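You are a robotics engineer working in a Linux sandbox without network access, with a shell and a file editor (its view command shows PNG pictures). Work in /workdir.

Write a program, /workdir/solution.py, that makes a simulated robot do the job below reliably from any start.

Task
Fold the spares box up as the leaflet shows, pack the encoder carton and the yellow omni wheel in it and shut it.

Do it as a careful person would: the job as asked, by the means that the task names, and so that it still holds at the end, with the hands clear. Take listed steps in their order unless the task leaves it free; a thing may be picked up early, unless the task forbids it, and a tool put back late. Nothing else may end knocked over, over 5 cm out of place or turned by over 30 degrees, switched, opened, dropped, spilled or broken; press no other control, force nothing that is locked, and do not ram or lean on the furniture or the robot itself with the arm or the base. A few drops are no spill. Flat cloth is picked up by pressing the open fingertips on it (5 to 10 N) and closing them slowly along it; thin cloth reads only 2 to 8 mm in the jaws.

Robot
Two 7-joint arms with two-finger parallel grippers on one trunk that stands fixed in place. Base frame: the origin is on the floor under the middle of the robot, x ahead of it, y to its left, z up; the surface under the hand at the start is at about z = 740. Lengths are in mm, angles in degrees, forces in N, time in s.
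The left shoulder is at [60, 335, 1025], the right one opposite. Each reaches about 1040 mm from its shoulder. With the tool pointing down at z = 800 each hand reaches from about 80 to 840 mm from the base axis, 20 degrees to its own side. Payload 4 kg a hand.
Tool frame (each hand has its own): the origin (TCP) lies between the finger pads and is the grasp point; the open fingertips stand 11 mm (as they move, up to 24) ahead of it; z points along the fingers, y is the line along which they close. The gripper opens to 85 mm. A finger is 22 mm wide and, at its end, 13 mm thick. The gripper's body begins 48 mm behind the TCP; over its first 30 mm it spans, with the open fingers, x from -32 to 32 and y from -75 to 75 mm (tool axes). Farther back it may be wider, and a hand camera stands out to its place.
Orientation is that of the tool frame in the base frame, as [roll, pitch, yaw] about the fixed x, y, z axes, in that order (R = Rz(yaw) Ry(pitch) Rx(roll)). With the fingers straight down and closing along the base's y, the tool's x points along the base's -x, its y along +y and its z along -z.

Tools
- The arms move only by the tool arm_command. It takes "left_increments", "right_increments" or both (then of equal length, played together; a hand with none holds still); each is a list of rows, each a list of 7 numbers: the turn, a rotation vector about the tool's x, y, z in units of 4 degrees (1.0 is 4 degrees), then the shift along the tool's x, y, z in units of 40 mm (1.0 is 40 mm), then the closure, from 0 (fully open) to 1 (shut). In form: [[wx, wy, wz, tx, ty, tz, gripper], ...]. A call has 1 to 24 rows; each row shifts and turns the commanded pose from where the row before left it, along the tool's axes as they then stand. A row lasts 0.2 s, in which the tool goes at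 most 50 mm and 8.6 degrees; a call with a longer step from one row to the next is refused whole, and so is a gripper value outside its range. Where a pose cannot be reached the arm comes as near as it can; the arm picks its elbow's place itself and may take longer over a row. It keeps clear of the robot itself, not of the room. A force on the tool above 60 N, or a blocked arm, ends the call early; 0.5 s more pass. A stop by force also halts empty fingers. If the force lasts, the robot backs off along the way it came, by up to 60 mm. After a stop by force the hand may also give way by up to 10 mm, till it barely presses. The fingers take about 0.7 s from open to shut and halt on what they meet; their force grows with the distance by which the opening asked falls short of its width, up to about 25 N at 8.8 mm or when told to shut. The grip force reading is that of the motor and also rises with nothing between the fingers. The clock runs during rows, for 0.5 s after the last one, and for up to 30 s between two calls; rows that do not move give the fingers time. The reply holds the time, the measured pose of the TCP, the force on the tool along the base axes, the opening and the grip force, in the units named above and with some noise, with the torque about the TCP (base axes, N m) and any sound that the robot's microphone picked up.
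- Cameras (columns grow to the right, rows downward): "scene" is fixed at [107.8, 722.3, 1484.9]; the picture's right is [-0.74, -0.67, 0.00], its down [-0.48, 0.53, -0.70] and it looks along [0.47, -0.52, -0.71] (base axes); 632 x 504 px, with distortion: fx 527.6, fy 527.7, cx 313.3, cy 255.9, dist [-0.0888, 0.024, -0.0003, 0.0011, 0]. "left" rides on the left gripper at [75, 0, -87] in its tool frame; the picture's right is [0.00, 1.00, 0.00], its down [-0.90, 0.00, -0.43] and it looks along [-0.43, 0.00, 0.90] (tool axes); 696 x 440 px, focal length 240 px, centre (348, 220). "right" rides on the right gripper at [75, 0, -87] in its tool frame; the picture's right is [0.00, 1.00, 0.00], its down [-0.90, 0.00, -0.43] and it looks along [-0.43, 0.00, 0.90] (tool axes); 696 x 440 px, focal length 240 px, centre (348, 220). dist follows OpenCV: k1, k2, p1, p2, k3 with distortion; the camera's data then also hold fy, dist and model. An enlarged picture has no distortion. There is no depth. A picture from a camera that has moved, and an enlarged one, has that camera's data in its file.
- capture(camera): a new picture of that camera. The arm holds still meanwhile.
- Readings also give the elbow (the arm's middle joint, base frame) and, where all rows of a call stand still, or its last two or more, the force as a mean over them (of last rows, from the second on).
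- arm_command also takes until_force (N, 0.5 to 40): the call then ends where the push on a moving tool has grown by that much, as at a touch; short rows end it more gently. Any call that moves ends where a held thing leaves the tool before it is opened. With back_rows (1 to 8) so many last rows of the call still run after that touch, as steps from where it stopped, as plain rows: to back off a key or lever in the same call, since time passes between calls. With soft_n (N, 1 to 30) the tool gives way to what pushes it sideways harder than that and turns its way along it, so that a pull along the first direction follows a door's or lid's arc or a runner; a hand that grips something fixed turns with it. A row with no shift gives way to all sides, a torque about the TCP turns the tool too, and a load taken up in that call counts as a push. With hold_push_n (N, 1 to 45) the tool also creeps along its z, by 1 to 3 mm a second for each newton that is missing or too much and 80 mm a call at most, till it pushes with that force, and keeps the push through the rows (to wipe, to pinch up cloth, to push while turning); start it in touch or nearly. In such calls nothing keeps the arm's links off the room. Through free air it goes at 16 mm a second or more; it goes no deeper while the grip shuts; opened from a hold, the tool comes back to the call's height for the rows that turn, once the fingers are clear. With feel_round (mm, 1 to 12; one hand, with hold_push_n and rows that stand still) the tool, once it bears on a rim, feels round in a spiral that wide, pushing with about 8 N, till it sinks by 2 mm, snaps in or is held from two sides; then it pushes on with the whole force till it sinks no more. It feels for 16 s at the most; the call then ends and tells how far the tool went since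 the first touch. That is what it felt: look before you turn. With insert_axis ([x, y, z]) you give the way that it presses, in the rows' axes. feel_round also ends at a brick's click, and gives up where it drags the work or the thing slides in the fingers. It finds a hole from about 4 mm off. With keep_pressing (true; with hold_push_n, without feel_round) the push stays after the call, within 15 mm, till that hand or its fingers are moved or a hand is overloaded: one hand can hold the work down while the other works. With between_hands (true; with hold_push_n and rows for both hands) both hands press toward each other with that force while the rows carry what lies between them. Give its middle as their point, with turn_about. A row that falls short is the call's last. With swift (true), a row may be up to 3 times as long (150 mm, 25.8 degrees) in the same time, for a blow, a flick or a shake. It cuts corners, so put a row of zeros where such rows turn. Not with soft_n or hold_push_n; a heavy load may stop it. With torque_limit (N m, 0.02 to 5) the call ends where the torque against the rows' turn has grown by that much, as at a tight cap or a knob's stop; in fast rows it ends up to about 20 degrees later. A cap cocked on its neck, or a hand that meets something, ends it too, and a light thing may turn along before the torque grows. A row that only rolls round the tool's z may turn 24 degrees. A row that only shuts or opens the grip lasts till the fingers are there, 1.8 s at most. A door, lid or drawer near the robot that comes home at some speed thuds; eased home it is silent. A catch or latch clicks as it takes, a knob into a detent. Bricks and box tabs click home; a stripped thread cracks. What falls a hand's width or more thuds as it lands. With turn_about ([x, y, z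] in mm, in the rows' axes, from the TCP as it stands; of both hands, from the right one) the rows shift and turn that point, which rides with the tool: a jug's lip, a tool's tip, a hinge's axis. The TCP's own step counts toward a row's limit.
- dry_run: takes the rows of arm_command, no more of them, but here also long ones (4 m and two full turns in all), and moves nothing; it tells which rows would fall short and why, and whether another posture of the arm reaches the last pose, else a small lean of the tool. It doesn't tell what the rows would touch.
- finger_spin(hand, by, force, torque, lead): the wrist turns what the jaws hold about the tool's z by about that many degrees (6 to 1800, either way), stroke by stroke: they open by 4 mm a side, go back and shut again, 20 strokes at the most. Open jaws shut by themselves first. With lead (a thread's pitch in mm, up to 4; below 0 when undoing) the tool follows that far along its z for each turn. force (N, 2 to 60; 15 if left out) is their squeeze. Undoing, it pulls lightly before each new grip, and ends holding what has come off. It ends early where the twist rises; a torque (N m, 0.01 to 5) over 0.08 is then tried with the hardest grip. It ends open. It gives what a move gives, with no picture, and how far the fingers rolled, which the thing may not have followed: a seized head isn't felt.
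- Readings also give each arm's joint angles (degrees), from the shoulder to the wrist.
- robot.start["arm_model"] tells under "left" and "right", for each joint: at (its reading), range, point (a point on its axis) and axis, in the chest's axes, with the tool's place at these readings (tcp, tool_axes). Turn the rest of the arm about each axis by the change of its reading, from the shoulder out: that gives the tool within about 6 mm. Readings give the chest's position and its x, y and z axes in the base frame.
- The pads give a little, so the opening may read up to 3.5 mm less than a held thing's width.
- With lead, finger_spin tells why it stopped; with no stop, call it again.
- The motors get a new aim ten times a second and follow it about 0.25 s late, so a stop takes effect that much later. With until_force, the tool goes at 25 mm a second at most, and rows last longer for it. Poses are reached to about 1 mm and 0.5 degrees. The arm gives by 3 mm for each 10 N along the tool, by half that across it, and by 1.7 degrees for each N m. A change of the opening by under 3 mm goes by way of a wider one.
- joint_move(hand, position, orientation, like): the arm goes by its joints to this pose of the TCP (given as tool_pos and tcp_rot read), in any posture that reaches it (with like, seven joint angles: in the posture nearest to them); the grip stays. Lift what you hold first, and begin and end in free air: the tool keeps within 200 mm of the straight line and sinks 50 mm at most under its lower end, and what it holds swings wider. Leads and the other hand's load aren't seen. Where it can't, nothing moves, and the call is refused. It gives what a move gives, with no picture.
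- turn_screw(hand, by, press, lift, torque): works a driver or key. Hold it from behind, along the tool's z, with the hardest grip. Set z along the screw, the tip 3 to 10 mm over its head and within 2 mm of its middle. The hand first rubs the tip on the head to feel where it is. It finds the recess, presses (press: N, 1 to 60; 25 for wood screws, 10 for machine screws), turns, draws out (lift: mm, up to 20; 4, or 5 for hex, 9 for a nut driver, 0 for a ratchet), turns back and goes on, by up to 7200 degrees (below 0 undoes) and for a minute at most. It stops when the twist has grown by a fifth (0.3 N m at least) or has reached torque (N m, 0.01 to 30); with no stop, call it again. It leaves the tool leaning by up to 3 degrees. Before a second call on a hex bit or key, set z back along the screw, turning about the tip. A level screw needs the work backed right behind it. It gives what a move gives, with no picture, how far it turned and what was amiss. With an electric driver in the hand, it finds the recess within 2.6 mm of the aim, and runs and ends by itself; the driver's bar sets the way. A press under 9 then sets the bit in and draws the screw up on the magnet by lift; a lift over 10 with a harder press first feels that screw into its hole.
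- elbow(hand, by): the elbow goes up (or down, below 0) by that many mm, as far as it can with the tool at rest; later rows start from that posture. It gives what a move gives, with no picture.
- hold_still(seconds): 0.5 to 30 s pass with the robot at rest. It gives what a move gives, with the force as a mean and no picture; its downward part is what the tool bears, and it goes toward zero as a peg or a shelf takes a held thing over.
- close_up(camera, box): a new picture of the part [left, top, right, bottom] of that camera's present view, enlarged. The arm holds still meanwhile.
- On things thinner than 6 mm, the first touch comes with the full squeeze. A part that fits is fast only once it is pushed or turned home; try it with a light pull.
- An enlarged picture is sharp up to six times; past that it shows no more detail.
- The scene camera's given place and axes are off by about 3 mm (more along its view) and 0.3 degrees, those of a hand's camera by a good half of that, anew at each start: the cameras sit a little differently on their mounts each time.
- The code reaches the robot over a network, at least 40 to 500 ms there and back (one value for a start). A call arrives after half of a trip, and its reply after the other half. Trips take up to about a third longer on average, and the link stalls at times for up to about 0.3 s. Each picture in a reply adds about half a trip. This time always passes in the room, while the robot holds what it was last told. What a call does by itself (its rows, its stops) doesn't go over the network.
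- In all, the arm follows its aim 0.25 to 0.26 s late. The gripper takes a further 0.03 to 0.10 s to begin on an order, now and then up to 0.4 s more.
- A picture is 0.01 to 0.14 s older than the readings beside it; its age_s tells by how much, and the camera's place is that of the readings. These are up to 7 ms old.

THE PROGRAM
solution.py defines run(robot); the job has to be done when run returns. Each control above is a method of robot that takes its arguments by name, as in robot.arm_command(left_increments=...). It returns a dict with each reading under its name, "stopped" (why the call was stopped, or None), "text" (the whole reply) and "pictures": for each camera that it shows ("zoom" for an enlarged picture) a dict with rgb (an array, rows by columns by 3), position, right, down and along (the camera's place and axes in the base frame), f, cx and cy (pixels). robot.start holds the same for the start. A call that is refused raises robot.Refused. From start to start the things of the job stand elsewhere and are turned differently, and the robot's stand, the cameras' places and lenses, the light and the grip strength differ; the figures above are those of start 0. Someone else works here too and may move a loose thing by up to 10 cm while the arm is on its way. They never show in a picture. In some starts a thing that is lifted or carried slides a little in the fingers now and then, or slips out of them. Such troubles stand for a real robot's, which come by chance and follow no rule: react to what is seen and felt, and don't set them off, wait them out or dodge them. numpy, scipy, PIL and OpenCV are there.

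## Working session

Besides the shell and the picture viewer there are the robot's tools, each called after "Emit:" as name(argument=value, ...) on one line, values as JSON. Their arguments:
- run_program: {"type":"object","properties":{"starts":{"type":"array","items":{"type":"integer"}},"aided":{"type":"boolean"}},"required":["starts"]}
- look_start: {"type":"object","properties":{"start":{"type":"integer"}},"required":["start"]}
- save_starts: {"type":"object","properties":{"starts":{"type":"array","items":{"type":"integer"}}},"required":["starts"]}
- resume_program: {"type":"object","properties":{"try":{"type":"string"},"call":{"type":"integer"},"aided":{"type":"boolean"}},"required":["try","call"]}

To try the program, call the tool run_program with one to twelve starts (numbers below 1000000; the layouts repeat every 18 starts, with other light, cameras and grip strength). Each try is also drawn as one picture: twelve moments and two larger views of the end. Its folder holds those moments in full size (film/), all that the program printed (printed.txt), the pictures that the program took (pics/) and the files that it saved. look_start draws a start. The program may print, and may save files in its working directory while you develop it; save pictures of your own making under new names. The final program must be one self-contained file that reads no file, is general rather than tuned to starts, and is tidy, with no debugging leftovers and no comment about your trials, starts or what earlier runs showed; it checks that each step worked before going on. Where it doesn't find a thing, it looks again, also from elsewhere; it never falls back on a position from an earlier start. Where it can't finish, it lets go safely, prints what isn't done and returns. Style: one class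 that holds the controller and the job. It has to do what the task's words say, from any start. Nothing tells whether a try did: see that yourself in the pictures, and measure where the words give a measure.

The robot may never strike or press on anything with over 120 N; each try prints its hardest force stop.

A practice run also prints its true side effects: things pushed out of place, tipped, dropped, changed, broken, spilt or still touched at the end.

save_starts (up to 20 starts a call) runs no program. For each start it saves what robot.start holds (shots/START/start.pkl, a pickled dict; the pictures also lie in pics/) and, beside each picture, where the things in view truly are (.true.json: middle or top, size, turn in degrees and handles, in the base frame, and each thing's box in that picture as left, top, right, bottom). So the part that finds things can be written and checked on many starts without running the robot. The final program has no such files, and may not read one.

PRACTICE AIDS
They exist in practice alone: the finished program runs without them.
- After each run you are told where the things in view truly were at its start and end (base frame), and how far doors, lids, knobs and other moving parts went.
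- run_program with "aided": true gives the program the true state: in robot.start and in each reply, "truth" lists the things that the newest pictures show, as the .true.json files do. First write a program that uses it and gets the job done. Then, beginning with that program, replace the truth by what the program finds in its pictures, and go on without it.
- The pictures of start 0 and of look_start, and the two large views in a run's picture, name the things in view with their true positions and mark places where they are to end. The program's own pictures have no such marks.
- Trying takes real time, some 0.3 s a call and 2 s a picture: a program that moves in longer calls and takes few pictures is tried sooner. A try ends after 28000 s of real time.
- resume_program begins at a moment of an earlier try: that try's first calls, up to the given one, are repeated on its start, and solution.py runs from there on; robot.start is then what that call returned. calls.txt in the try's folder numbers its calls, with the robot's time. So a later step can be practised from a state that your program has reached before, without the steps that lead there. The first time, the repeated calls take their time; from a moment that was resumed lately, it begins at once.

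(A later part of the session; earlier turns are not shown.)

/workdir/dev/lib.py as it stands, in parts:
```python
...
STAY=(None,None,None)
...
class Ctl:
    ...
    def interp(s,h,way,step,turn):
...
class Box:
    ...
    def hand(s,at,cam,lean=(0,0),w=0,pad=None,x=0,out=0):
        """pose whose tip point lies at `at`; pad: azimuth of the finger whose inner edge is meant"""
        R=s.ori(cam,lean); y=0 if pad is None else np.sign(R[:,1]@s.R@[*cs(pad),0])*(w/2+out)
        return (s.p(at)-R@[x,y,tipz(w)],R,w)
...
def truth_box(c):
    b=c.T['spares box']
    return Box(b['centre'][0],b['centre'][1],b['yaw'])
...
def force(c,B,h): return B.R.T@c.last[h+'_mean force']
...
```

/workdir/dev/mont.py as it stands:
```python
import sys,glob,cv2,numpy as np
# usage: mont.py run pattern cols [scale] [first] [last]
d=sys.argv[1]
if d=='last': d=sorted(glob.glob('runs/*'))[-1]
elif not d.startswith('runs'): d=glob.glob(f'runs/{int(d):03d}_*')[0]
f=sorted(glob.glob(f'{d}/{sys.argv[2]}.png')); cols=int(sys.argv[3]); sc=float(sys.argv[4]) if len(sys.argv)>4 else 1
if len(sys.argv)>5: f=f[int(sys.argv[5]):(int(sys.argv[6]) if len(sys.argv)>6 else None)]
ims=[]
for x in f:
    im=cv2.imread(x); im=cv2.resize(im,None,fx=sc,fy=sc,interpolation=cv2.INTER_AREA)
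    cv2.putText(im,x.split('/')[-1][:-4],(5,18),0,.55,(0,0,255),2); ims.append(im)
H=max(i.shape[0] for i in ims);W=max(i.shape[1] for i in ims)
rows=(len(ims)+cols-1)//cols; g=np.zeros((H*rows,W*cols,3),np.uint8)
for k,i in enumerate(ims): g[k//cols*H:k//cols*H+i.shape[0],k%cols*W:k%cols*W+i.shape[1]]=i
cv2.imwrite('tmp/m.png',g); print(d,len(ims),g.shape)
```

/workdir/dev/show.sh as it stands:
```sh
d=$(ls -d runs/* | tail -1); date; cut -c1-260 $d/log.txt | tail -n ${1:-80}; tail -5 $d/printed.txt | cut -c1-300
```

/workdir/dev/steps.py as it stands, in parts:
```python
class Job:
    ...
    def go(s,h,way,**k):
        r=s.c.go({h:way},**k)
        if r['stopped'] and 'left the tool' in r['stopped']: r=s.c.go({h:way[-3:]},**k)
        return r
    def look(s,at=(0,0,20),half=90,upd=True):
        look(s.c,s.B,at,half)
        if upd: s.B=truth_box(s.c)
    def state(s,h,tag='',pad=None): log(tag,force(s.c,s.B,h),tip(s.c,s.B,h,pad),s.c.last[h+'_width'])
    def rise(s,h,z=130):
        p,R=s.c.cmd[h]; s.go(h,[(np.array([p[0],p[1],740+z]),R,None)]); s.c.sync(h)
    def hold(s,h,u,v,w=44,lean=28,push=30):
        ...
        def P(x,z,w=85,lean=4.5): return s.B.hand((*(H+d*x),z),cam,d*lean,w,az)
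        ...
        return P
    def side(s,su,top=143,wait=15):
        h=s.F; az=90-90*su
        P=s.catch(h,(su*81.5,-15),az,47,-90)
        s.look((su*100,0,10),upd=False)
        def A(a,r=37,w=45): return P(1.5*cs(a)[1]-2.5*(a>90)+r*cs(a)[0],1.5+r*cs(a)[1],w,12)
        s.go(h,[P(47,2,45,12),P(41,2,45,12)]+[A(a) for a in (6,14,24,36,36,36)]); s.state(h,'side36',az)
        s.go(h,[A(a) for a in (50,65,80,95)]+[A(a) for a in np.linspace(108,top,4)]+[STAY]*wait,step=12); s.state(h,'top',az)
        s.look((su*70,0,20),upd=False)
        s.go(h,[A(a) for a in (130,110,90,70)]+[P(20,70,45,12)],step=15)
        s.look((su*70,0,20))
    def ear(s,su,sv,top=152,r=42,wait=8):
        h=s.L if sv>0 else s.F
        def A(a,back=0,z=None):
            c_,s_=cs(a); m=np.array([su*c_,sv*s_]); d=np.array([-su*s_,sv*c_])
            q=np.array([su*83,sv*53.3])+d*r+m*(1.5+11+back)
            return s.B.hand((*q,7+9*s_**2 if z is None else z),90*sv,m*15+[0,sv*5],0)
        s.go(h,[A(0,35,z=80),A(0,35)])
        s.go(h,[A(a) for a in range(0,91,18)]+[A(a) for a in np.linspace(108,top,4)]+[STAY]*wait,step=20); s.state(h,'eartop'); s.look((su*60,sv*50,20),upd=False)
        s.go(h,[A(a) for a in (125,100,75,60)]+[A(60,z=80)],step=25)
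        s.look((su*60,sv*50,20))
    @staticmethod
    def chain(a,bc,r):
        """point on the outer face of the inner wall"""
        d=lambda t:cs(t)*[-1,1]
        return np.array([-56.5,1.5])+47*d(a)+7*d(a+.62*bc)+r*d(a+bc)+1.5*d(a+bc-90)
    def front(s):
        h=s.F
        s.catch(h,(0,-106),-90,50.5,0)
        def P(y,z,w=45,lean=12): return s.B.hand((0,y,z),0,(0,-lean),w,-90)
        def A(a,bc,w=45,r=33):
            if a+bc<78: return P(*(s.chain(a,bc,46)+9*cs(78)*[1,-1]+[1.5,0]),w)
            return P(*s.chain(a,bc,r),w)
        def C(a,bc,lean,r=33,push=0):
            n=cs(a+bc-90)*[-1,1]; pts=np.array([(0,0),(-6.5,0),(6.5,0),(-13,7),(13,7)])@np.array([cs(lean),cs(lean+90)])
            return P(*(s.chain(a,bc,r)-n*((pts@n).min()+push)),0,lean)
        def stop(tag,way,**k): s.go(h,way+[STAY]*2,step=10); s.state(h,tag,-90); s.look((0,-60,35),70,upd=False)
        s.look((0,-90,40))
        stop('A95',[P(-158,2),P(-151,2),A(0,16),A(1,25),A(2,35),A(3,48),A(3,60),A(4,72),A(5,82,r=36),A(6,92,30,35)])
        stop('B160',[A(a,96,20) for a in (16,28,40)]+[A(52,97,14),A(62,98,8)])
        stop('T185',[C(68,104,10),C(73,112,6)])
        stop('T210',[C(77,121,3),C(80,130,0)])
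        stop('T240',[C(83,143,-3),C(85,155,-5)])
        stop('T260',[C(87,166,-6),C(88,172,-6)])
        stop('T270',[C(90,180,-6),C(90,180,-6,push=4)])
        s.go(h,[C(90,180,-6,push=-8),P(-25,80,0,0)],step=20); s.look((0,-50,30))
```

```bash
cd /workdir; sh dev/show.sh; python3 dev/mont.py last 'pics/*zoom' 3 0.7
```

```text
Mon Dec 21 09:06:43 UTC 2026
hold [-5.   5.4 30.4] [-0.9 42.   9.1] 0.0
  38 [  0.7 -12.7   5.7] [   1.5 -143.9   30. ] 85.2
  shift -3.7933230109385434
    >> 143.6 IW=7 LBE=83 LFE=83 LS=73 RBE=84 RFE=84 RS=74 WT=3 [491.0, -8.0, 741.0] 177.0 0
A95 [-0.1 -3.4  0.6] [   0.7 -105.6   48.5] 30.6
    >> 148.6 FW=14 IW=24 LBE=83 LFE=83 LS=73 RBE=84 RFE=84 RS=74 WT=53 [491.0, -8.0, 741.0] 177.0 0
B160 [-1.3 -4.1  7.2] [  1.2 -48.5  64.7] 12.8
    >> 152.2 FW=61 IW=18 LBE=83 LFE=83 LS=73 RBE=84 RFE=84 RS=74 WT=68 [491.0, -8.0, 741.0] 177.0 0
T185 [-1.7 -2.7 12.3] [  1.5 -30.6  54.5] 0.1
    >> 154.1 FW=62 IW=23 LBE=85 LFE=100 LS=85 RBE=85 RFE=98 RS=86 WT=85 [491.0, -8.0, 741.0] 177.0 0
T210 [-2.  -3.1 16.6] [  1.7 -26.9  48.3] 0.1
    >> 156.0 FW=66 IW=32 LBE=86 LFE=104 LS=90 RBE=85 RFE=102 RS=90 WT=82 [491.0, -8.0, 741.0] 177.0 0
T240 [-4.3 -0.2 33.1] [  1.9 -24.2  44.5] 0.1
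    >> 157.9 FW=70 IW=47 LBE=86 LFE=107 LS=92 RBE=85 RFE=105 RS=92 WT=70 [491.0, -8.0, 741.0] 177.0 0
T260 [-6.   3.9 43.5] [  2.  -23.8  43.1] 0.1
    >> 159.7 FW=73 IW=63 LBE=86 LFE=107 LS=92 RBE=85 RFE=105 RS=92 WT=56 [491.0, -8.0, 741.0] 177.0 0
T270 [-4.  11.8 44.8] [  1.9 -23.4  42.7] 0.1
    >> 161.6 FW=74 IW=68 LBE=86 LFE=107 LS=92 RBE=85 RFE=105 RS=92 WT=50 [492.0, -8.0, 741.0] 177.0 0
   !! 163.6 ['stopped in row 5 (left hand): the held thing left the tool; the commanded pose is now the measured one']
    >> 165.5 FW=40 IW=35 LBE=84 LFE=84 LS=79 RBE=84 RFE=84 RS=79 WT=44 [492.0, -7.0, 741.0] 177.0 0
runs/022_start15 9 (1059, 1326, 3)
```

View /workdir/tmp/m.png

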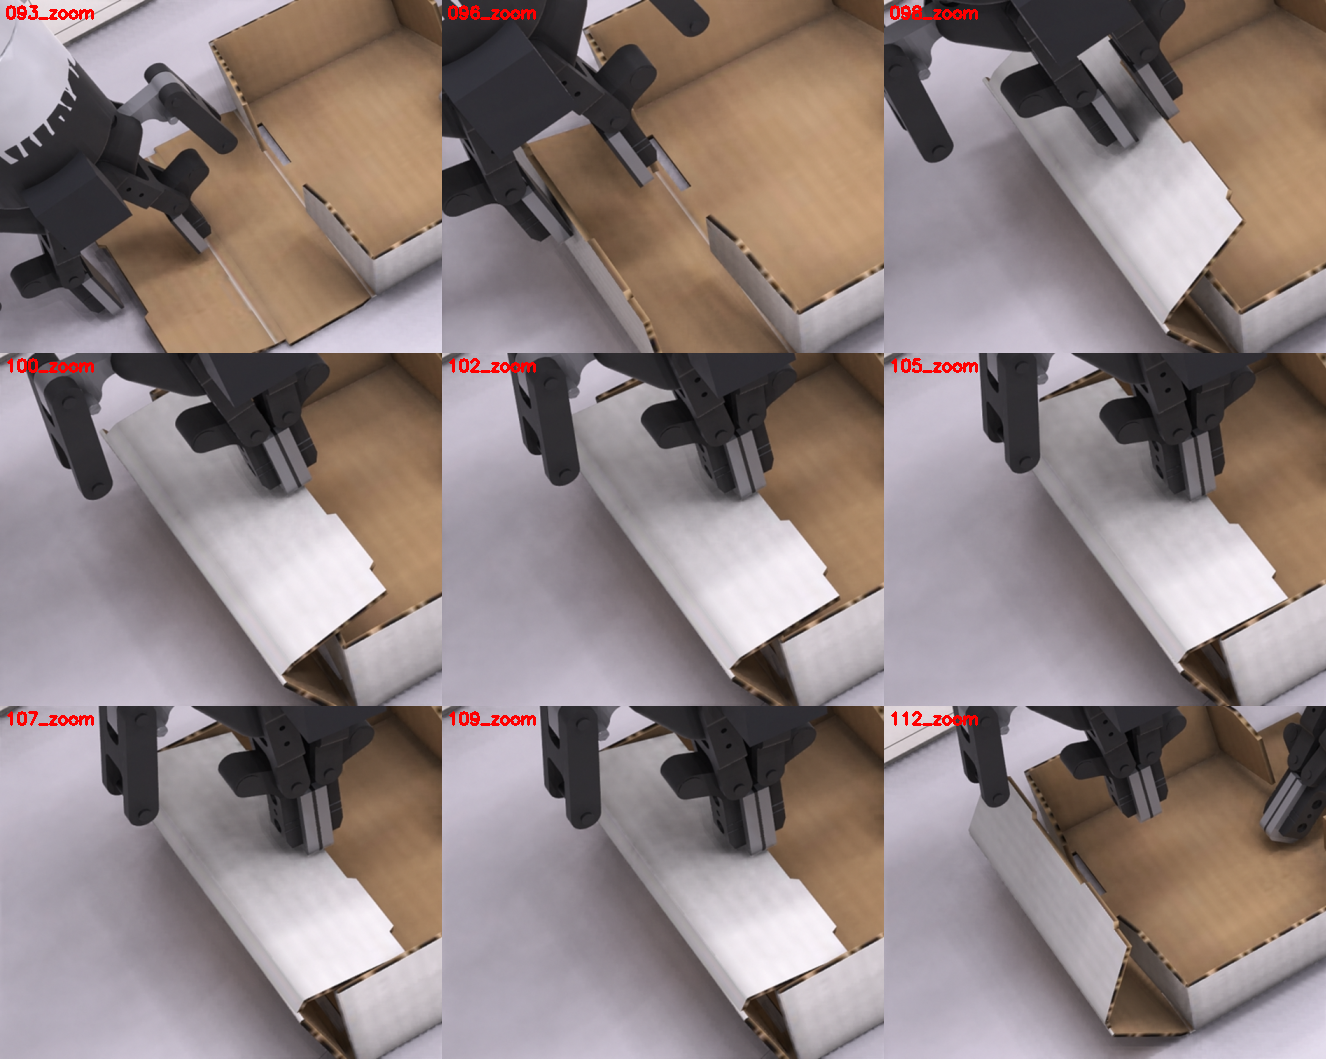

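```bash
cd /workdir; python3 - <<'E'
s=open('dev/steps.py').read()
s=s.replace("def side(s,su,top=143,wait=15):","def side(s,su,top=163,wait=15):").replace("(su*81.5,-15)","(su*81.5,-35)").replace("np.linspace(108,top,4)]+[STAY]*wait,step=12","np.linspace(108,top,5)]+[STAY]*wait,step=12")
s=s.replace("        s.look((su*100,0,10),upd=False)\n","").replace("(6,14,24,36,36,36)]); s.state(h,'side36',az)","(6,14,24,36)])").replace("(130,110,90,70)]+[P(20","(145,128,110,90,70)]+[P(20")
s=s.replace("stop('B160',[A(a,96,20) for a in (16,28,40)]+[A(52,97,14),A(62,98,8)])","stop('B160',[A(a,96,22,32) for a in (16,28,40,52,64,75,82)])")
s=s.replace("[C(68,104,10),C(73,112,6)]","[C(84,100,10),C(85,110,6)]").replace("[C(77,121,3),C(80,130,0)]","[C(86,121,3),C(86,130,0)]").replace("[C(83,143,-3),C(85,155,-5)]","[C(87,143,-3),C(87,155,-5)]")
s=s.replace("        stop('T240'","        if abs(force(s.c,s.B,h)[2])>20: return\n        stop('T240'")
open('dev/steps.py','w').write(s)
E
cat > dev/e6.py <<'E'
def run(robot):
    j=Job(robot); c=j.c
    j.B=truth_box(c)
    j.hold(j.L,15,26)
    j.side(-1)
    j.rise(j.F); j.rise(j.L,60)
    j.hold(j.L,-15,26)
    j.side(1,top=158,wait=40)
    j.rise(j.F); j.rise(j.L,60)
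    j.hold(j.L,0,48,push=15)
    j.ear(1,-1); j.ear(-1,-1)
    j.rise(j.F,100); j.rise(j.L,100)
    j.hold(j.F,0,-100,push=15)
    j.ear(1,1,top=158); j.ear(-1,1,top=158)
    j.rise(j.F,100); j.rise(j.L,100)
    j.hold(j.L,0,51,w=0,lean=43)
    j.front()
E
cat dev/lib.py dev/steps.py dev/e6.py > solution.py; head -12 runs/019_start15/calls.txt
```

```text
1 13.1 s joint_move
2 15.8 s joint_move
3 18.1 s arm_command
4 19.7 s arm_command
5 22.4 s arm_command
6 23.8 s arm_command
7 24.0 s close_up
8 26.0 s arm_command
9 27.8 s arm_command
10 29.1 s arm_command
11 32.1 s arm_command
12 36.2 s arm_command
```

Emit:
resume_program(try="019_start15", call=7, aided=true)

```text
start 15: the program ran to its end; ended at 166 s after 75 calls; force stops 0; side effects: pk box is still touched; pk box inner is still touched; picture: runs/023_start15/film.png
truly, at the start (base frame, mm): spares box middle [464.0, -99.0, 741.0], turned 180.0 degrees; encoder carton middle [416.0, 211.0, 749.0], turned 123.0 degrees; spares box inside top [464.0, -101.0, 743.0], turned 180.0 degrees; yellow omni wheel middle [292.0, -497.0, 748.0], turned 161.0 degrees; spares box left front ear middle [569.0, -17.0, 741.0], turned to -0.0 degrees (shut 90.0, open 0.0); spares box inner wall middle [464.0, 34.0, 741.0], turned to 0.0 degrees (shut 90.0, open 0.0); spares box wall top middle [464.0, 8.0, 741.0], turned to -0.0 degrees (shut 90.0, open 0.0); spares box front wall middle [464.0, -19.0, 741.0], turned to -0.0 degrees (shut 90.0, open 0.0); spares box left side middle [569.0, -99.0, 741.0], turned to -0.0 degrees (shut 90.0, open 0.0); leaflet middle [787.0, -97.0, 873.0], turned -88.0 degrees; spares box right front ear middle [359.0, -17.0, 741.0], turned to -0.0 degrees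 (shut 90.0, open 0.0); spares box left back ear middle [569.0, -179.0, 741.0], turned to 0.0 degrees (shut 90.0, open 0.0); spares box right side middle [359.0, -99.0, 741.0], turned to -0.0 degrees (shut 90.0, open 0.0); spares box back wall middle [464.0, -179.0, 741.0], turned to -0.0 degrees (shut 90.0, open 0.0); orange ball middle [456.0, -405.0, 765.0], turned 106.0 degrees; spares box right back ear middle [359.0, -179.0, 741.0], turned to 0.0 degrees (shut 90.0, open 0.0)
truly, at the end (base frame, mm): spares box middle [494.0, -9.0, 741.0], turned 176.0 degrees; encoder carton middle [416.0, 211.0, 749.0], turned 123.0 degrees; spares box inside top [494.0, -10.0, 743.0], turned 176.0 degrees; yellow omni wheel middle [292.0, -497.0, 748.0], turned 161.0 degrees; spares box inner wall middle [496.0, 16.0, 791.0], turned to 26.8 degrees (shut 90.0, open 0.0); spares box back wall middle [488.0, -89.0, 741.0], turned to 0.3 degrees (shut 90.0, open 0.0); spares box wall top middle [497.0, 42.0, 790.0], turned to 61.2 degrees (shut 90.0, open 0.0); spares box right back ear middle [433.0, -59.0, 767.0], turned to 87.2 degrees (shut 90.0, open 0.0); spares box left back ear middle [548.0, -67.0, 767.0], turned to 86.8 degrees (shut 90.0, open 0.0); spares box front wall middle [498.0, 47.0, 765.0], turned to 92.9 degrees (shut 90.0, open 0.0); spares box left front ear middle [556.0, 24.0, 767.0], turned to 124.3 degrees (shut 90.0, open 0.0); spares box right front ear middle [436.0, 32.0, 767.0], turned to 125.2 degrees (shut 90.0, open 0.0); spares box lid middle [483.0, -164.0, 742.0], turned to -0.1 degrees (shut 90.0, open 0.0); spares box left side middle [578.0, -15.0, 765.0], turned to 84.0 degrees (shut 90.0, open 0.0); spares box right side middle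 [410.0, -3.0, 765.0], turned to 84.0 degrees (shut 90.0, open 0.0); spares box right lid wing middle [389.0, -160.0, 742.0], turned to 0.0 degrees (shut 90.0, open 0.0)
truly, parts that move: spares box left front ear turns from 90 (shut) to 0 (open) degrees: -0 at the start, -27.9 to 152.7 on the way, 124.3 at the end; spares box inner wall turns from 90 (shut) to 0 (open) degrees: 0 at the start, 0 to 26.8 on the way, 26.8 at the end; spares box wall top turns from 90 (shut) to 0 (open) degrees: -0 at the start, -0 to 62.8 on the way, 61.2 at the end; spares box front wall turns from 90 (shut) to 0 (open) degrees: -0 at the start, -0.1 to 93.1 on the way, 92.9 at the end; spares box left side turns from 90 (shut) to 0 (open) degrees: -0 at the start, -0 to 146.7 on the way, 84 at the end; spares box right front ear turns from 90 (shut) to 0 (open) degrees: -0 at the start, -70.7 to 168.9 on the way, 125.2 at the end; spares box left back ear turns from 90 (shut) to 0 (open) degrees: 0 at the start, -27.9 to 157.8 on the way, 86.8 at the end; spares box right side turns from 90 (shut) to 0 (open) degrees: -0 at the start, -0 to 158.5 on the way, 84 at the end
```

```bash
cd /workdir; sh dev/show.sh; python3 dev/mont.py last 'pics/*zoom' 5 0.45
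```

```text
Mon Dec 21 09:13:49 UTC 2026
hold [-4.   4.7 26.9] [15.8 16.7  6.8] 46.4
  38 [-9.1 -2.6  2.1] [-113.3  -37.    24.7] 85.5
  shift -9.10367639285198
top [-4.7 -0.1  8.2] [-47.4 -35.1  15.9] 46.8
    >> 47.1 RBE=-71 RFE=-71 RS=158 [493.0, -9.0, 741.0] 176.0 0
    >> 50.0 RBE=-36 RFE=-36 RS=89 [493.0, -9.0, 741.0] 176.0 0
   !! 52.7 ['stopped in row 2 (right hand): the held thing left the tool; the commanded pose is now the measured one']
hold [-3.3  4.9 29.6] [-13.8  15.5   6.7] 46.3
  38 [ 9.3 -1.7  3.1] [113.6 -38.5  29.7] 85.9
  shift -5.560760224873796
top [ 5.4 -1.5  8.5] [ 50.6 -35.2  22.5] 46.4
    >> 80.7 LBE=-28 LFE=-28 LS=147 RBE=-36 RFE=-36 RS=89 [490.0, -8.0, 741.0] 177.0 0
    >> 83.7 LBE=-13 LFE=-13 LS=87 RBE=-36 RFE=-36 RS=89 [490.0, -8.0, 741.0] 177.0 0
   !! 86.3 ['stopped in row 2 (right hand): the held thing left the tool; the commanded pose is now the measured one']
hold [-2.7  2.2 14.5] [ 1.4 38.1  7.2] 44.9
eartop [-0.3 -0.1  0.2] [ 51.9 -21.6   9.1] 0.0
    >> 97.9 BW=1 LBE=-13 LFE=153 LS=74 RBE=-36 RFE=-36? RS=89 WT=1 [489.0, -8.0, 741.0] 177.0 0
    >> 100.4 BW=1 LBE=-13 LFE=84 LS=74 RBE=-36 RFE=-36? RS=89 WT=1 [490.0, -8.0, 741.0] 177.0 0
eartop [ 0.7  0.1 -0. ] [-51.7 -21.2   8.8] 0.0
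    >> 107.8 LBE=-13 LFE=84 LS=74 RBE=-36 RFE=169 RS=82 WT=1 [493.0, -8.0, 741.0] 176.0 0
    >> 110.5 LBE=-13 LFE=84 LS=74 RBE=-36 RFE=94 RS=82 WT=1 [493.0, -8.0, 741.0] 176.0 0
hold [-1.5 -1.2 11.1] [  0.3 -90.    7.2] 45.1
eartop [-0.3 -0.1  0.1] [54.8 18.6  8.7] 0.1
    >> 123.6 LBE=158 LFE=84 LS=71 RBE=-36 RFE=94 RS=82 WT=1 [492.0, -9.0, 742.0] 176.0 0
    >> 126.2 LBE=87 LFE=84 LS=71 RBE=-36? RFE=94 RS=82 WT=1 [492.0, -9.0, 741.0] 176.0 0
eartop [0.4 0.1 0.3] [-56.3  18.8   8.7] 0.1
    >> 133.5 LBE=87 LFE=84 LS=71 RBE=158 RFE=94 RS=72 WT=1 [492.0, -9.0, 742.0] 176.0 0
    >> 136.4 LBE=87 LFE=84 LS=71 RBE=87 RFE=94 RS=72 WT=1 [492.0, -9.0, 742.0] 176.0 0
hold [-4.6  5.9 26.6] [-0.3 43.7  9. ] 0.1
  38 [ -0.5 -13.1   6.5] [   0.9 -142.9   30.4] 85.5
  shift -4.531187045411912
    >> 152.6 IW=9 LBE=87 LFE=84 LS=71 RBE=87 RFE=93 RS=72 WT=4 [494.0, -9.0, 741.0] 176.0 0
A95 [-1.4 -3.7  1.3] [   0.1 -105.6   48.6] 31.0
    >> 157.4 FW=15 IW=26 LBE=87 LFE=84 LS=71 RBE=87 RFE=93 RS=72 WT=50 [494.0, -9.0, 741.0] 176.0 0
B160 [ 0.1 -0.5  5. ] [  0.3 -23.8  58.1] 21.6
    >> 161.3 FW=86 IW=23 LBE=87 LFE=115 LS=77 RBE=87 RFE=116 RS=77 WT=61 [494.0, -9.0, 741.0] 176.0 0
T185 [0.3 1.3 9.8] [  0.3 -18.4  52.6] 0.1
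    >> 163.2 FW=93 IW=22 LBE=87 LFE=124 LS=83 RBE=87 RFE=125 RS=83 WT=63 [494.0, -9.0, 741.0] 176.0 0
T210 [-4.7 -1.6 27.2] [  0.5 -18.6  51.1] 0.1
    >> 165.1 FW=93 IW=26 LBE=87 LFE=124 LS=84 RBE=87 RFE=125 RS=84 WT=61 [494.0, -9.0, 741.0] 176.0 0
runs/023_start15 18 (908, 1420, 3)
```

```bash
cd /workdir; python3 - <<'E'
s=open('dev/steps.py').read()
s=s.replace("7+9*s_**2 if z is None else z","np.interp(a,[0,90],[10,7]) if z is None else z")
s=s.replace("    @staticmethod\n    def chain","""    def square(s,su):
        h=s.F
        def P(x,z): return s.B.hand((su*x,-15,z),-90,(su*8,0),0)
        s.go(h,[P(120,80),P(120,28),P(100,28),P(94,28),P(90,28),STAY,STAY],step=30); s.state(h,'square'); s.look((su*70,0,20),upd=False)
        s.go(h,[P(96,28),P(110,30),P(110,80)],step=30); s.look((su*70,0,20))
    @staticmethod
    def chain""")
open('dev/steps.py','w').write(s)
E
cat > dev/e7.py <<'E'
def run(robot):
    j=Job(robot); c=j.c
    j.ear(1,-1); j.ear(-1,-1)
    j.rise(j.F,100); j.rise(j.L,100)
    j.hold(j.F,0,-100,push=15)
    j.ear(1,1,top=158); j.ear(-1,1,top=158)
    j.rise(j.F,100); j.rise(j.L,100)
    j.hold(j.L,0,51,w=0,lean=43)
    j.square(1); j.square(-1)
    j.front()
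E
cat dev/lib.py dev/steps.py dev/e7.py > solution.py; awk '$2>83 && $2<99' runs/023_start15/calls.txt
```

```text
35 83.7 s arm_command
36 83.9 s close_up
37 85.0 s arm_command
38 86.3 s arm_command
39 87.2 s arm_command
40 88.7 s arm_command
41 90.3 s arm_command
42 91.7 s arm_command
43 93.4 s arm_command
44 97.9 s arm_command
45 98.2 s close_up
```

Emit:
resume_program(try="023_start15", call=42, aided=true)

```text
start 15: the program ran to its end; ended at 189 s after 59 calls; force stops 0; side effects: pk box is still touched; picture: runs/024_start15/film.png
truly, at the start (base frame, mm): spares box middle [464.0, -99.0, 741.0], turned 180.0 degrees; encoder carton middle [416.0, 211.0, 749.0], turned 123.0 degrees; spares box inside top [464.0, -101.0, 743.0], turned 180.0 degrees; yellow omni wheel middle [292.0, -497.0, 748.0], turned 161.0 degrees; spares box left front ear middle [569.0, -17.0, 741.0], turned to -0.0 degrees (shut 90.0, open 0.0); spares box inner wall middle [464.0, 34.0, 741.0], turned to 0.0 degrees (shut 90.0, open 0.0); spares box wall top middle [464.0, 8.0, 741.0], turned to -0.0 degrees (shut 90.0, open 0.0); spares box front wall middle [464.0, -19.0, 741.0], turned to -0.0 degrees (shut 90.0, open 0.0); spares box left side middle [569.0, -99.0, 741.0], turned to -0.0 degrees (shut 90.0, open 0.0); leaflet middle [787.0, -97.0, 873.0], turned -88.0 degrees; spares box right front ear middle [359.0, -17.0, 741.0], turned to -0.0 degrees (shut 90.0, open 0.0); spares box left back ear middle [569.0, -179.0, 741.0], turned to 0.0 degrees (shut 90.0, open 0.0); spares box right side middle [359.0, -99.0, 741.0], turned to -0.0 degrees (shut 90.0, open 0.0); spares box back wall middle [464.0, -179.0, 741.0], turned to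 -0.0 degrees (shut 90.0, open 0.0); orange ball middle [456.0, -405.0, 765.0], turned 106.0 degrees; spares box right back ear middle [359.0, -179.0, 741.0], turned to 0.0 degrees (shut 90.0, open 0.0)
truly, at the end (base frame, mm): spares box middle [468.0, -36.0, 741.0], turned -170.0 degrees; encoder carton middle [416.0, 211.0, 749.0], turned 123.0 degrees; spares box inside top [469.0, -38.0, 743.0], turned -170.0 degrees; yellow omni wheel middle [292.0, -497.0, 748.0], turned 161.0 degrees; spares box back wall middle [482.0, -115.0, 742.0], turned to 0.8 degrees (shut 90.0, open 0.0); spares box right back ear middle [423.0, -99.0, 765.0], turned to 87.2 degrees (shut 90.0, open 0.0); spares box left back ear middle [533.0, -80.0, 766.0], turned to 87.7 degrees (shut 90.0, open 0.0); spares box lid middle [495.0, -189.0, 742.0], turned to -0.3 degrees (shut 90.0, open 0.0); spares box right front ear middle [408.0, 7.0, 765.0], turned to 90.2 degrees (shut 90.0, open 0.0); spares box right side middle [388.0, -50.0, 765.0], turned to 89.9 degrees (shut 90.0, open 0.0); spares box left side middle [550.0, -22.0, 765.0], turned to 87.5 degrees (shut 90.0, open 0.0); spares box front wall middle [455.0, 43.0, 742.0], turned to -0.1 degrees (shut 90.0, open 0.0); spares box left front ear middle [535.0, 59.0, 765.0], turned to 1.1 degrees (shut 90.0, open 0.0); spares box wall top middle [450.0, 69.0, 742.0], turned to 1.9 degrees (shut 90.0, open 0.0); spares box inner wall middle [447.0, 89.0, 758.0], turned to 43.2 degrees (shut 90.0, open 0.0); spares box right lid wing middle [403.0, -208.0, 742.0], turned to 0.0 degrees (shut 90.0, open 0.0)
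truly, parts that move: spares box left front ear turns from 90 (shut) to 0 (open) degrees: -0 at the start, -30.8 to 1.2 on the way, 1.1 at the end; spares box inner wall turns from 90 (shut) to 0 (open) degrees: 0 at the start, 0 to 83.5 on the way, 43.2 at the end; spares box wall top turns from 90 (shut) to 0 (open) degrees: -0 at the start, -1.5 to 14.9 on the way, 1.9 at the end; spares box front wall turns from 90 (shut) to 0 (open) degrees: -0 at the start, -0.2 to 2.5 on the way, -0.1 at the end; spares box left side turns from 90 (shut) to 0 (open) degrees: -0 at the start, -0 to 147.4 on the way, 87.5 at the end; spares box right front ear turns from 90 (shut) to 0 (open) degrees: -0 at the start, -71.2 to 163.8 on the way, 90.2 at the end; spares box left back ear turns from 90 (shut) to 0 (open) degrees: 0 at the start, -30.7 to 159.3 on the way, 87.7 at the end; spares box right side turns from 90 (shut) to 0 (open) degrees: -0 at the start, -0 to 158.6 on the way, 89.9 at the end
```

```bash
cd /workdir; sh dev/show.sh; python3 dev/mont.py last 'pics/*zoom' 4 0.55 12
```

```text
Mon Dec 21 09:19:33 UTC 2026
eartop [ 4.9 -7.6 10.1] [ 58.5 -26.6  14.6] 0.1
    >> 97.9 LBE=-14 LS=135 RBE=-36 RFE=-36 RS=88 [473.0, -37.0, 741.0] -176.0 0
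    >> 100.4 LBE=-14 LFE=1 LS=123 RBE=-36 RFE=-36 RS=88 [468.0, -35.0, 741.0] -170.0 0
eartop [ 0.7 -0.1  0.4] [-52.3 -22.2   6.8] 0.1
    >> 107.9 LBE=-14 LFE=1 LS=122 RBE=-36 RFE=164 RS=82 [468.0, -35.0, 741.0] -170.0 0
    >> 110.4 LBE=-14 LFE=1 LS=122 RBE=-36 RFE=90 RS=82 [468.0, -35.0, 741.0] -170.0 0
hold [-1.2 -1.  13.2] [ -1.  -90.5   7. ] 44.6
eartop [-0.2  0.4  0.1] [55.  19.9  8.3] 0.0
    >> 125.5 LBE=159 LFE=1 LS=70 RBE=-36 RFE=90 RS=82 [466.0, -36.0, 742.0] -171.0 0
    >> 128.2 LBE=88 LFE=1 LS=71 RBE=-36? RFE=90 RS=82 [466.0, -36.0, 742.0] -171.0 0
eartop [ 0.3  0.2 -0.1] [-55.8  19.2   8.2] 0.0
    >> 135.8 LBE=88 LFE=1 LS=71 RBE=158 RFE=90 RS=71 [466.0, -36.0, 742.0] -171.0 0
    >> 138.5 LBE=88 LFE=1 LS=71 RBE=87 RFE=90 RS=72 [466.0, -36.0, 742.0] -171.0 0
hold [-5.6  5.1 30.3] [ 0.2 42.7  9.2] 0.0
square [ 5.4  0.2 -1. ] [ 92.5 -14.1  28. ] 0.1
    >> 149.7 LBE=88 LFE=1 LS=92 RBE=87 RFE=90 RS=72 [466.0, -36.0, 741.0] -171.0 0
    >> 151.8 LBE=88 LFE=1 LS=88 RBE=87 RFE=90 RS=72 [466.0, -35.0, 741.0] -171.0 0
square [-2.9 -1.1  1. ] [-92.1 -14.7  29. ] 0.1
    >> 155.9 LBE=88 LFE=1? LS=88 RBE=87 RFE=90 RS=92 [467.0, -35.0, 741.0] -171.0 0
    >> 158.6 LBE=88 LFE=1 LS=88 RBE=87 RFE=90 RS=90 [467.0, -35.0, 741.0] -171.0 0
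  38 [ -1.7 -15.1   7. ] [  -0.6 -142.2   28.9] 85.6
  shift -6.195298352301371
    >> 168.4 IW=5 LBE=88 LFE=1 LS=88 RBE=87 RFE=90 RS=90 WT=-2 [468.0, -37.0, 741.0] -170.0 0
A95 [-0.5 -2.6  0.1] [  -0.5 -102.9   47.1] 30.3
    >> 173.2 FW=2 IW=84 LBE=88 LFE=1 LS=88 RBE=87 RFE=90 RS=90 WT=14 [468.0, -37.0, 741.0] -170.0 0
B160 [ 0.2 -0.1 -0.3] [  0.2 -23.7  55.6] 22.4
    >> 177.2 BW=1 IW=43 LBE=88 LFE=1 LS=88 RBE=87 RFE=90 RS=90 WT=2 [468.0, -37.0, 741.0] -170.0 0
T185 [ 0.1 -0.3  0. ] [ -0.  -19.7  47. ] 0.0
    >> 179.1 BW=1 IW=43 LBE=88 LFE=1 LS=88 RBE=87 RFE=90 RS=90 WT=2 [468.0, -37.0, 741.0] -170.0 0
T210 [-0.   0.4  0.1] [  0.4 -21.4  36.5] 0.0
    >> 181.0 BW=1 IW=43 LBE=88 LFE=1 LS=88 RBE=87 RFE=90 RS=90 WT=2 [468.0, -37.0, 741.0] -170.0 0
T240 [ 0.2  0.2 -0. ] [ -0.  -27.   24.1] 0.0
    >> 182.8 BW=1 IW=43 LBE=88 LFE=1 LS=88 RBE=87 RFE=90 RS=90 WT=2 [468.0, -37.0, 741.0] -170.0 0
T260 [0.3 0.2 0.1] [ -0.  -31.7  16.4] 0.0
    >> 184.7 BW=1 IW=43 LBE=88 LFE=1 LS=88 RBE=87 RFE=90 RS=90 WT=2 [468.0, -37.0, 741.0] -170.0 0
T270 [-0.1 -0.1  0. ] [ -0.2 -38.1  13.3] 0.0
    >> 186.6 BW=1 IW=43 LBE=88 LFE=1 LS=88 RBE=87 RFE=90 RS=90 WT=2 [468.0, -36.0, 741.0] -170.0 0
    >> 188.6 BW=1 IW=43 LBE=88 LFE=1 LS=88 RBE=87 RFE=90 RS=90 WT=2 [468.0, -36.0, 741.0] -170.0 0
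runs/024_start15 9 (831, 1392, 3)
```

View /workdir/tmp/m.png

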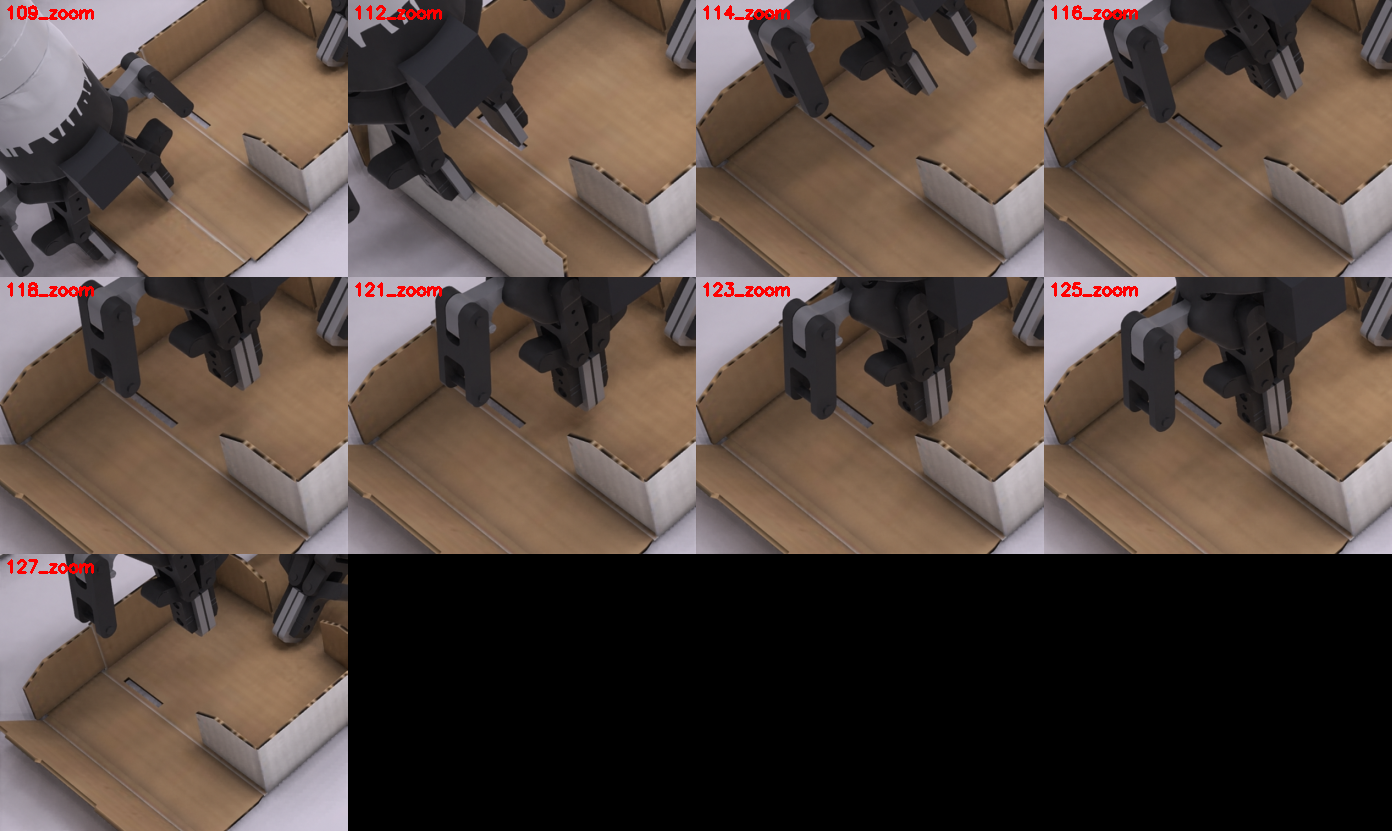

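```bash
cd /workdir; python3 dev/mont.py last 'pics/*zoom' 2 1 0 4; cp tmp/m.png tmp/m1.png; ls runs/024_start15/film
```

```text
runs/024_start15 4 (1008, 1264, 3)
00_24s.png
01_37s.png
02_51s.png
03_64s.png
04_79s.png
05_90s.png
06_103s.png
07_117s.png
08_136s.png
09_152s.png
10_173s.png
11_189s.png
```

View /workdir/tmp/m1.png

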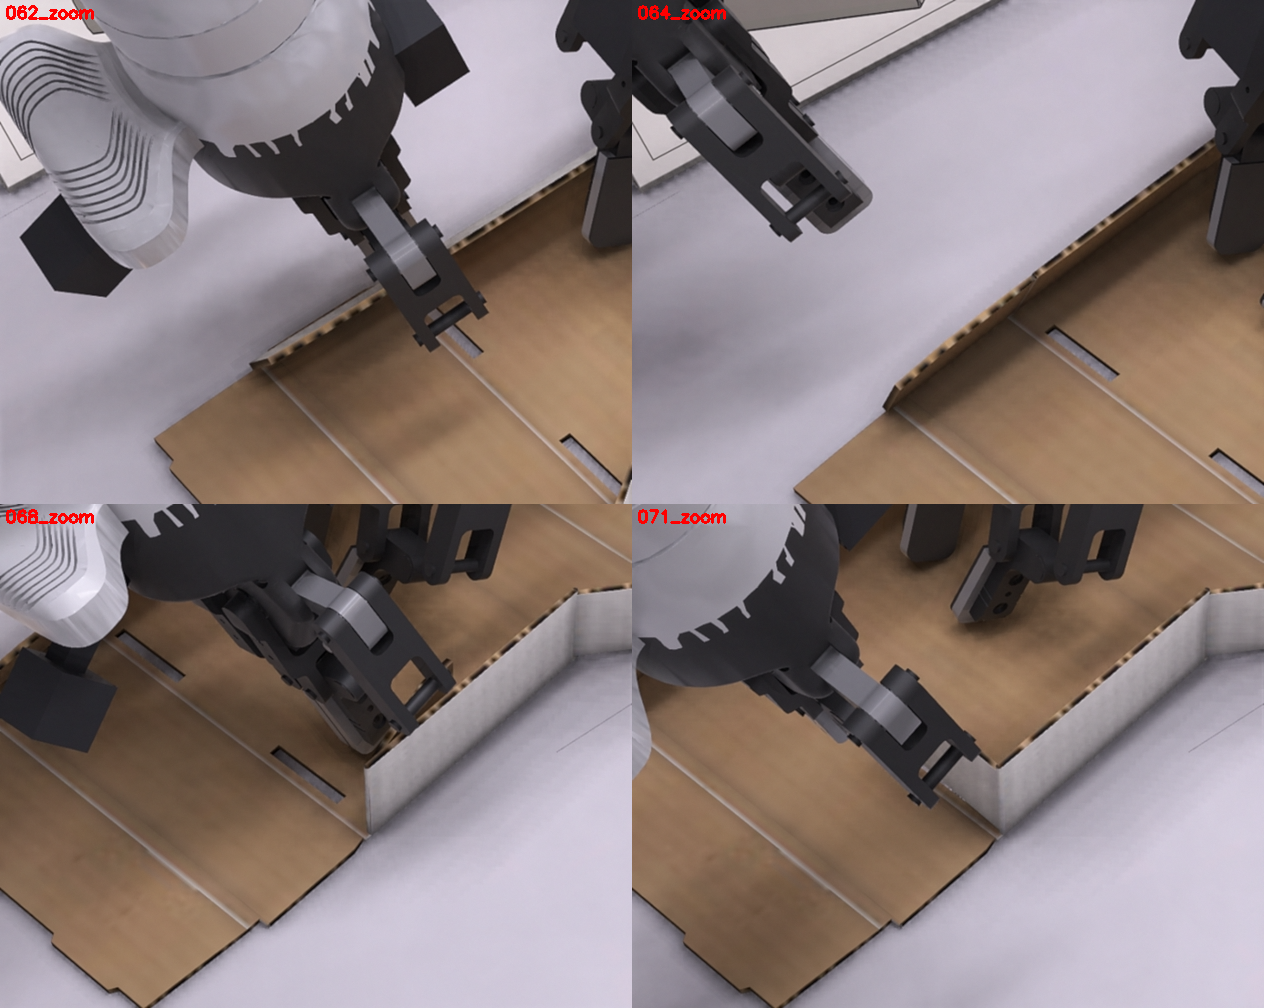

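```bash
cd /workdir; python3 - <<'E'
s=open('dev/steps.py').read()
s=s.replace("np.interp(a,[0,90],[10,7]) if z is None else z),90*sv,m*15+[0,sv*5],0)","np.interp(a,[0,40,90,150],[5,10,14,8]) if z is None else z),90*sv,m*np.interp(a,[20,80],[23,15])+[0,sv*5],0)")
s=s.replace("s.state(h,'eartop'); s.look((su*60,sv*50,20),upd=False)","s.state(h,'eartop')").replace("s.state(h,'square'); s.look((su*70,0,20),upd=False)","s.state(h,'square')")
s=s.replace("s.go(h,[A(0,35,z=80),A(0,35)])","s.go(h,[A(0,40,z=80),A(0,40)])")
open('dev/steps.py','w').write(s)
E
cat dev/lib.py dev/steps.py dev/e7.py > solution.py
```

```text
(no output)
```

Emit:
resume_program(try="023_start15", call=42, aided=true)

```text
start 15: the program crashed; ended at 93 s after 2 calls; force stops 0; side effects: pk box is still touched; picture: runs/025_start15/film.png
truly, at the start (base frame, mm): spares box middle [464.0, -99.0, 741.0], turned 180.0 degrees; encoder carton middle [416.0, 211.0, 749.0], turned 123.0 degrees; spares box inside top [464.0, -101.0, 743.0], turned 180.0 degrees; yellow omni wheel middle [292.0, -497.0, 748.0], turned 161.0 degrees; spares box left front ear middle [569.0, -17.0, 741.0], turned to -0.0 degrees (shut 90.0, open 0.0); spares box inner wall middle [464.0, 34.0, 741.0], turned to 0.0 degrees (shut 90.0, open 0.0); spares box wall top middle [464.0, 8.0, 741.0], turned to -0.0 degrees (shut 90.0, open 0.0); spares box front wall middle [464.0, -19.0, 741.0], turned to -0.0 degrees (shut 90.0, open 0.0); spares box left side middle [569.0, -99.0, 741.0], turned to -0.0 degrees (shut 90.0, open 0.0); leaflet middle [787.0, -97.0, 873.0], turned -88.0 degrees; spares box right front ear middle [359.0, -17.0, 741.0], turned to -0.0 degrees (shut 90.0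, open 0.0); spares box left back ear middle [569.0, -179.0, 741.0], turned to 0.0 degrees (shut 90.0, open 0.0); spares box right side middle [359.0, -99.0, 741.0], turned to -0.0 degrees (shut 90.0, open 0.0); spares box back wall middle [464.0, -179.0, 741.0], turned to -0.0 degrees (shut 90.0, open 0.0); orange ball middle [456.0, -405.0, 765.0], turned 106.0 degrees; spares box right back ear middle [359.0, -179.0, 741.0], turned to 0.0 degrees (shut 90.0, open 0.0)
truly, at the end (base frame, mm): spares box middle [491.0, -9.0, 741.0], turned 177.0 degrees; encoder carton middle [416.0, 211.0, 749.0], turned 123.0 degrees; spares box inside top [491.0, -10.0, 743.0], turned 177.0 degrees; yellow omni wheel middle [292.0, -497.0, 748.0], turned 161.0 degrees; spares box back wall middle [486.0, -89.0, 741.0], turned to 0.1 degrees (shut 90.0, open 0.0); spares box left front ear middle [586.0, 67.0, 765.0], turned to -14.1 degrees (shut 90.0, open 0.0); spares box left back ear middle [575.0, -93.0, 764.0], turned to -14.2 degrees (shut 90.0, open 0.0); spares box right side middle [409.0, -4.0, 765.0], turned to 88.7 degrees (shut 90.0, open 0.0); spares box left side middle [574.0, -14.0, 765.0], turned to 87.1 degrees (shut 90.0, open 0.0); spares box right back ear middle [389.0, -77.0, 764.0], turned to -36.4 degrees (shut 90.0, open 0.0); spares box lid middle [482.0, -164.0, 742.0], turned to -0.1 degrees (shut 90.0, open 0.0); spares box front wall middle [496.0, 71.0, 742.0], turned to 0.0 degrees (shut 90.0, open 0.0); spares box left lid wing middle [575.0, -172.0, 742.0], turned to 0.0 degrees (shut 90.0, open 0.0); spares box right lid wing middle [388.0, -161.0, 742.0], turned to 0.0 degrees (shut 90.0, open 0.0); spares box wall top middle [498.0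, 98.0, 742.0], turned to -0.0 degrees (shut 90.0, open 0.0); spares box right front ear middle [397.0, 74.0, 765.0], turned to -36.4 degrees (shut 90.0, open 0.0)
truly, parts that move: spares box left front ear turns from 90 (shut) to 0 (open) degrees: -0 at the start, -14.1 to -0 on the way, -14.1 at the end; spares box inner wall turns from 90 (shut) to 0 (open) degrees: 0 at the start, 0 to 0 on the way, 0 at the end; spares box wall top turns from 90 (shut) to 0 (open) degrees: -0 at the start, -0 to -0 on the way, -0 at the end; spares box front wall turns from 90 (shut) to 0 (open) degrees: -0 at the start, -0 to -0 on the way, 0 at the end; spares box left side turns from 90 (shut) to 0 (open) degrees: -0 at the start, -0 to 87.1 on the way, 87.1 at the end; spares box right front ear turns from 90 (shut) to 0 (open) degrees: -0 at the start, -36.4 to -0 on the way, -36.4 at the end; spares box left back ear turns from 90 (shut) to 0 (open) degrees: 0 at the start, -14.2 to 0 on the way, -14.2 at the end; spares box right side turns from 90 (shut) to 0 (open) degrees: -0 at the start, -0 to 88.7 on the way, 88.7 at the end
Traceback (most recent call last):
  File "solution.py", line 208, in run
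    j.ear(1,-1); j.ear(-1,-1)
    ~~~~~^^^^^^
  File "solution.py", line 171, in ear
    s.go(h,[A(0,40,z=80),A(0,40)])
    ~~~~^^^^^^^^^^^^^^^^^^^^^^^^^^
  File "solution.py", line 114, in go
    r=s.c.go({h:way},**k)
  File "solution.py", line 62, in go
    if 'out of reach' in r['text']: raise Short()
                                    ^^^^^^^^^^^^^
<run_path>.Short
```

```bash
cd /workdir; sh dev/show.sh; python3 dev/mont.py last 'pics/*zoom' 3 0.7 6
```

```text
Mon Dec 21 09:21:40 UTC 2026
   !! 93.1 ['left hand out of reach, approached as far as the arm can: row 3 (row 3: the arm is stretched; short by 14.0 mm and 2.0 degrees)']
    r=s.c.go({h:way},**k)
  File "solution.py", line 62, in go
    if 'out of reach' in r['text']: raise Short()
                                    ^^^^^^^^^^^^^
<run_path>.ShortTraceback (most recent call last):
  File "/workdir/dev/mont.py", line 12, in <module>
    H=max(i.shape[0] for i in ims);W=max(i.shape[1] for i in ims)
ValueError: max() iterable argument is empty
```

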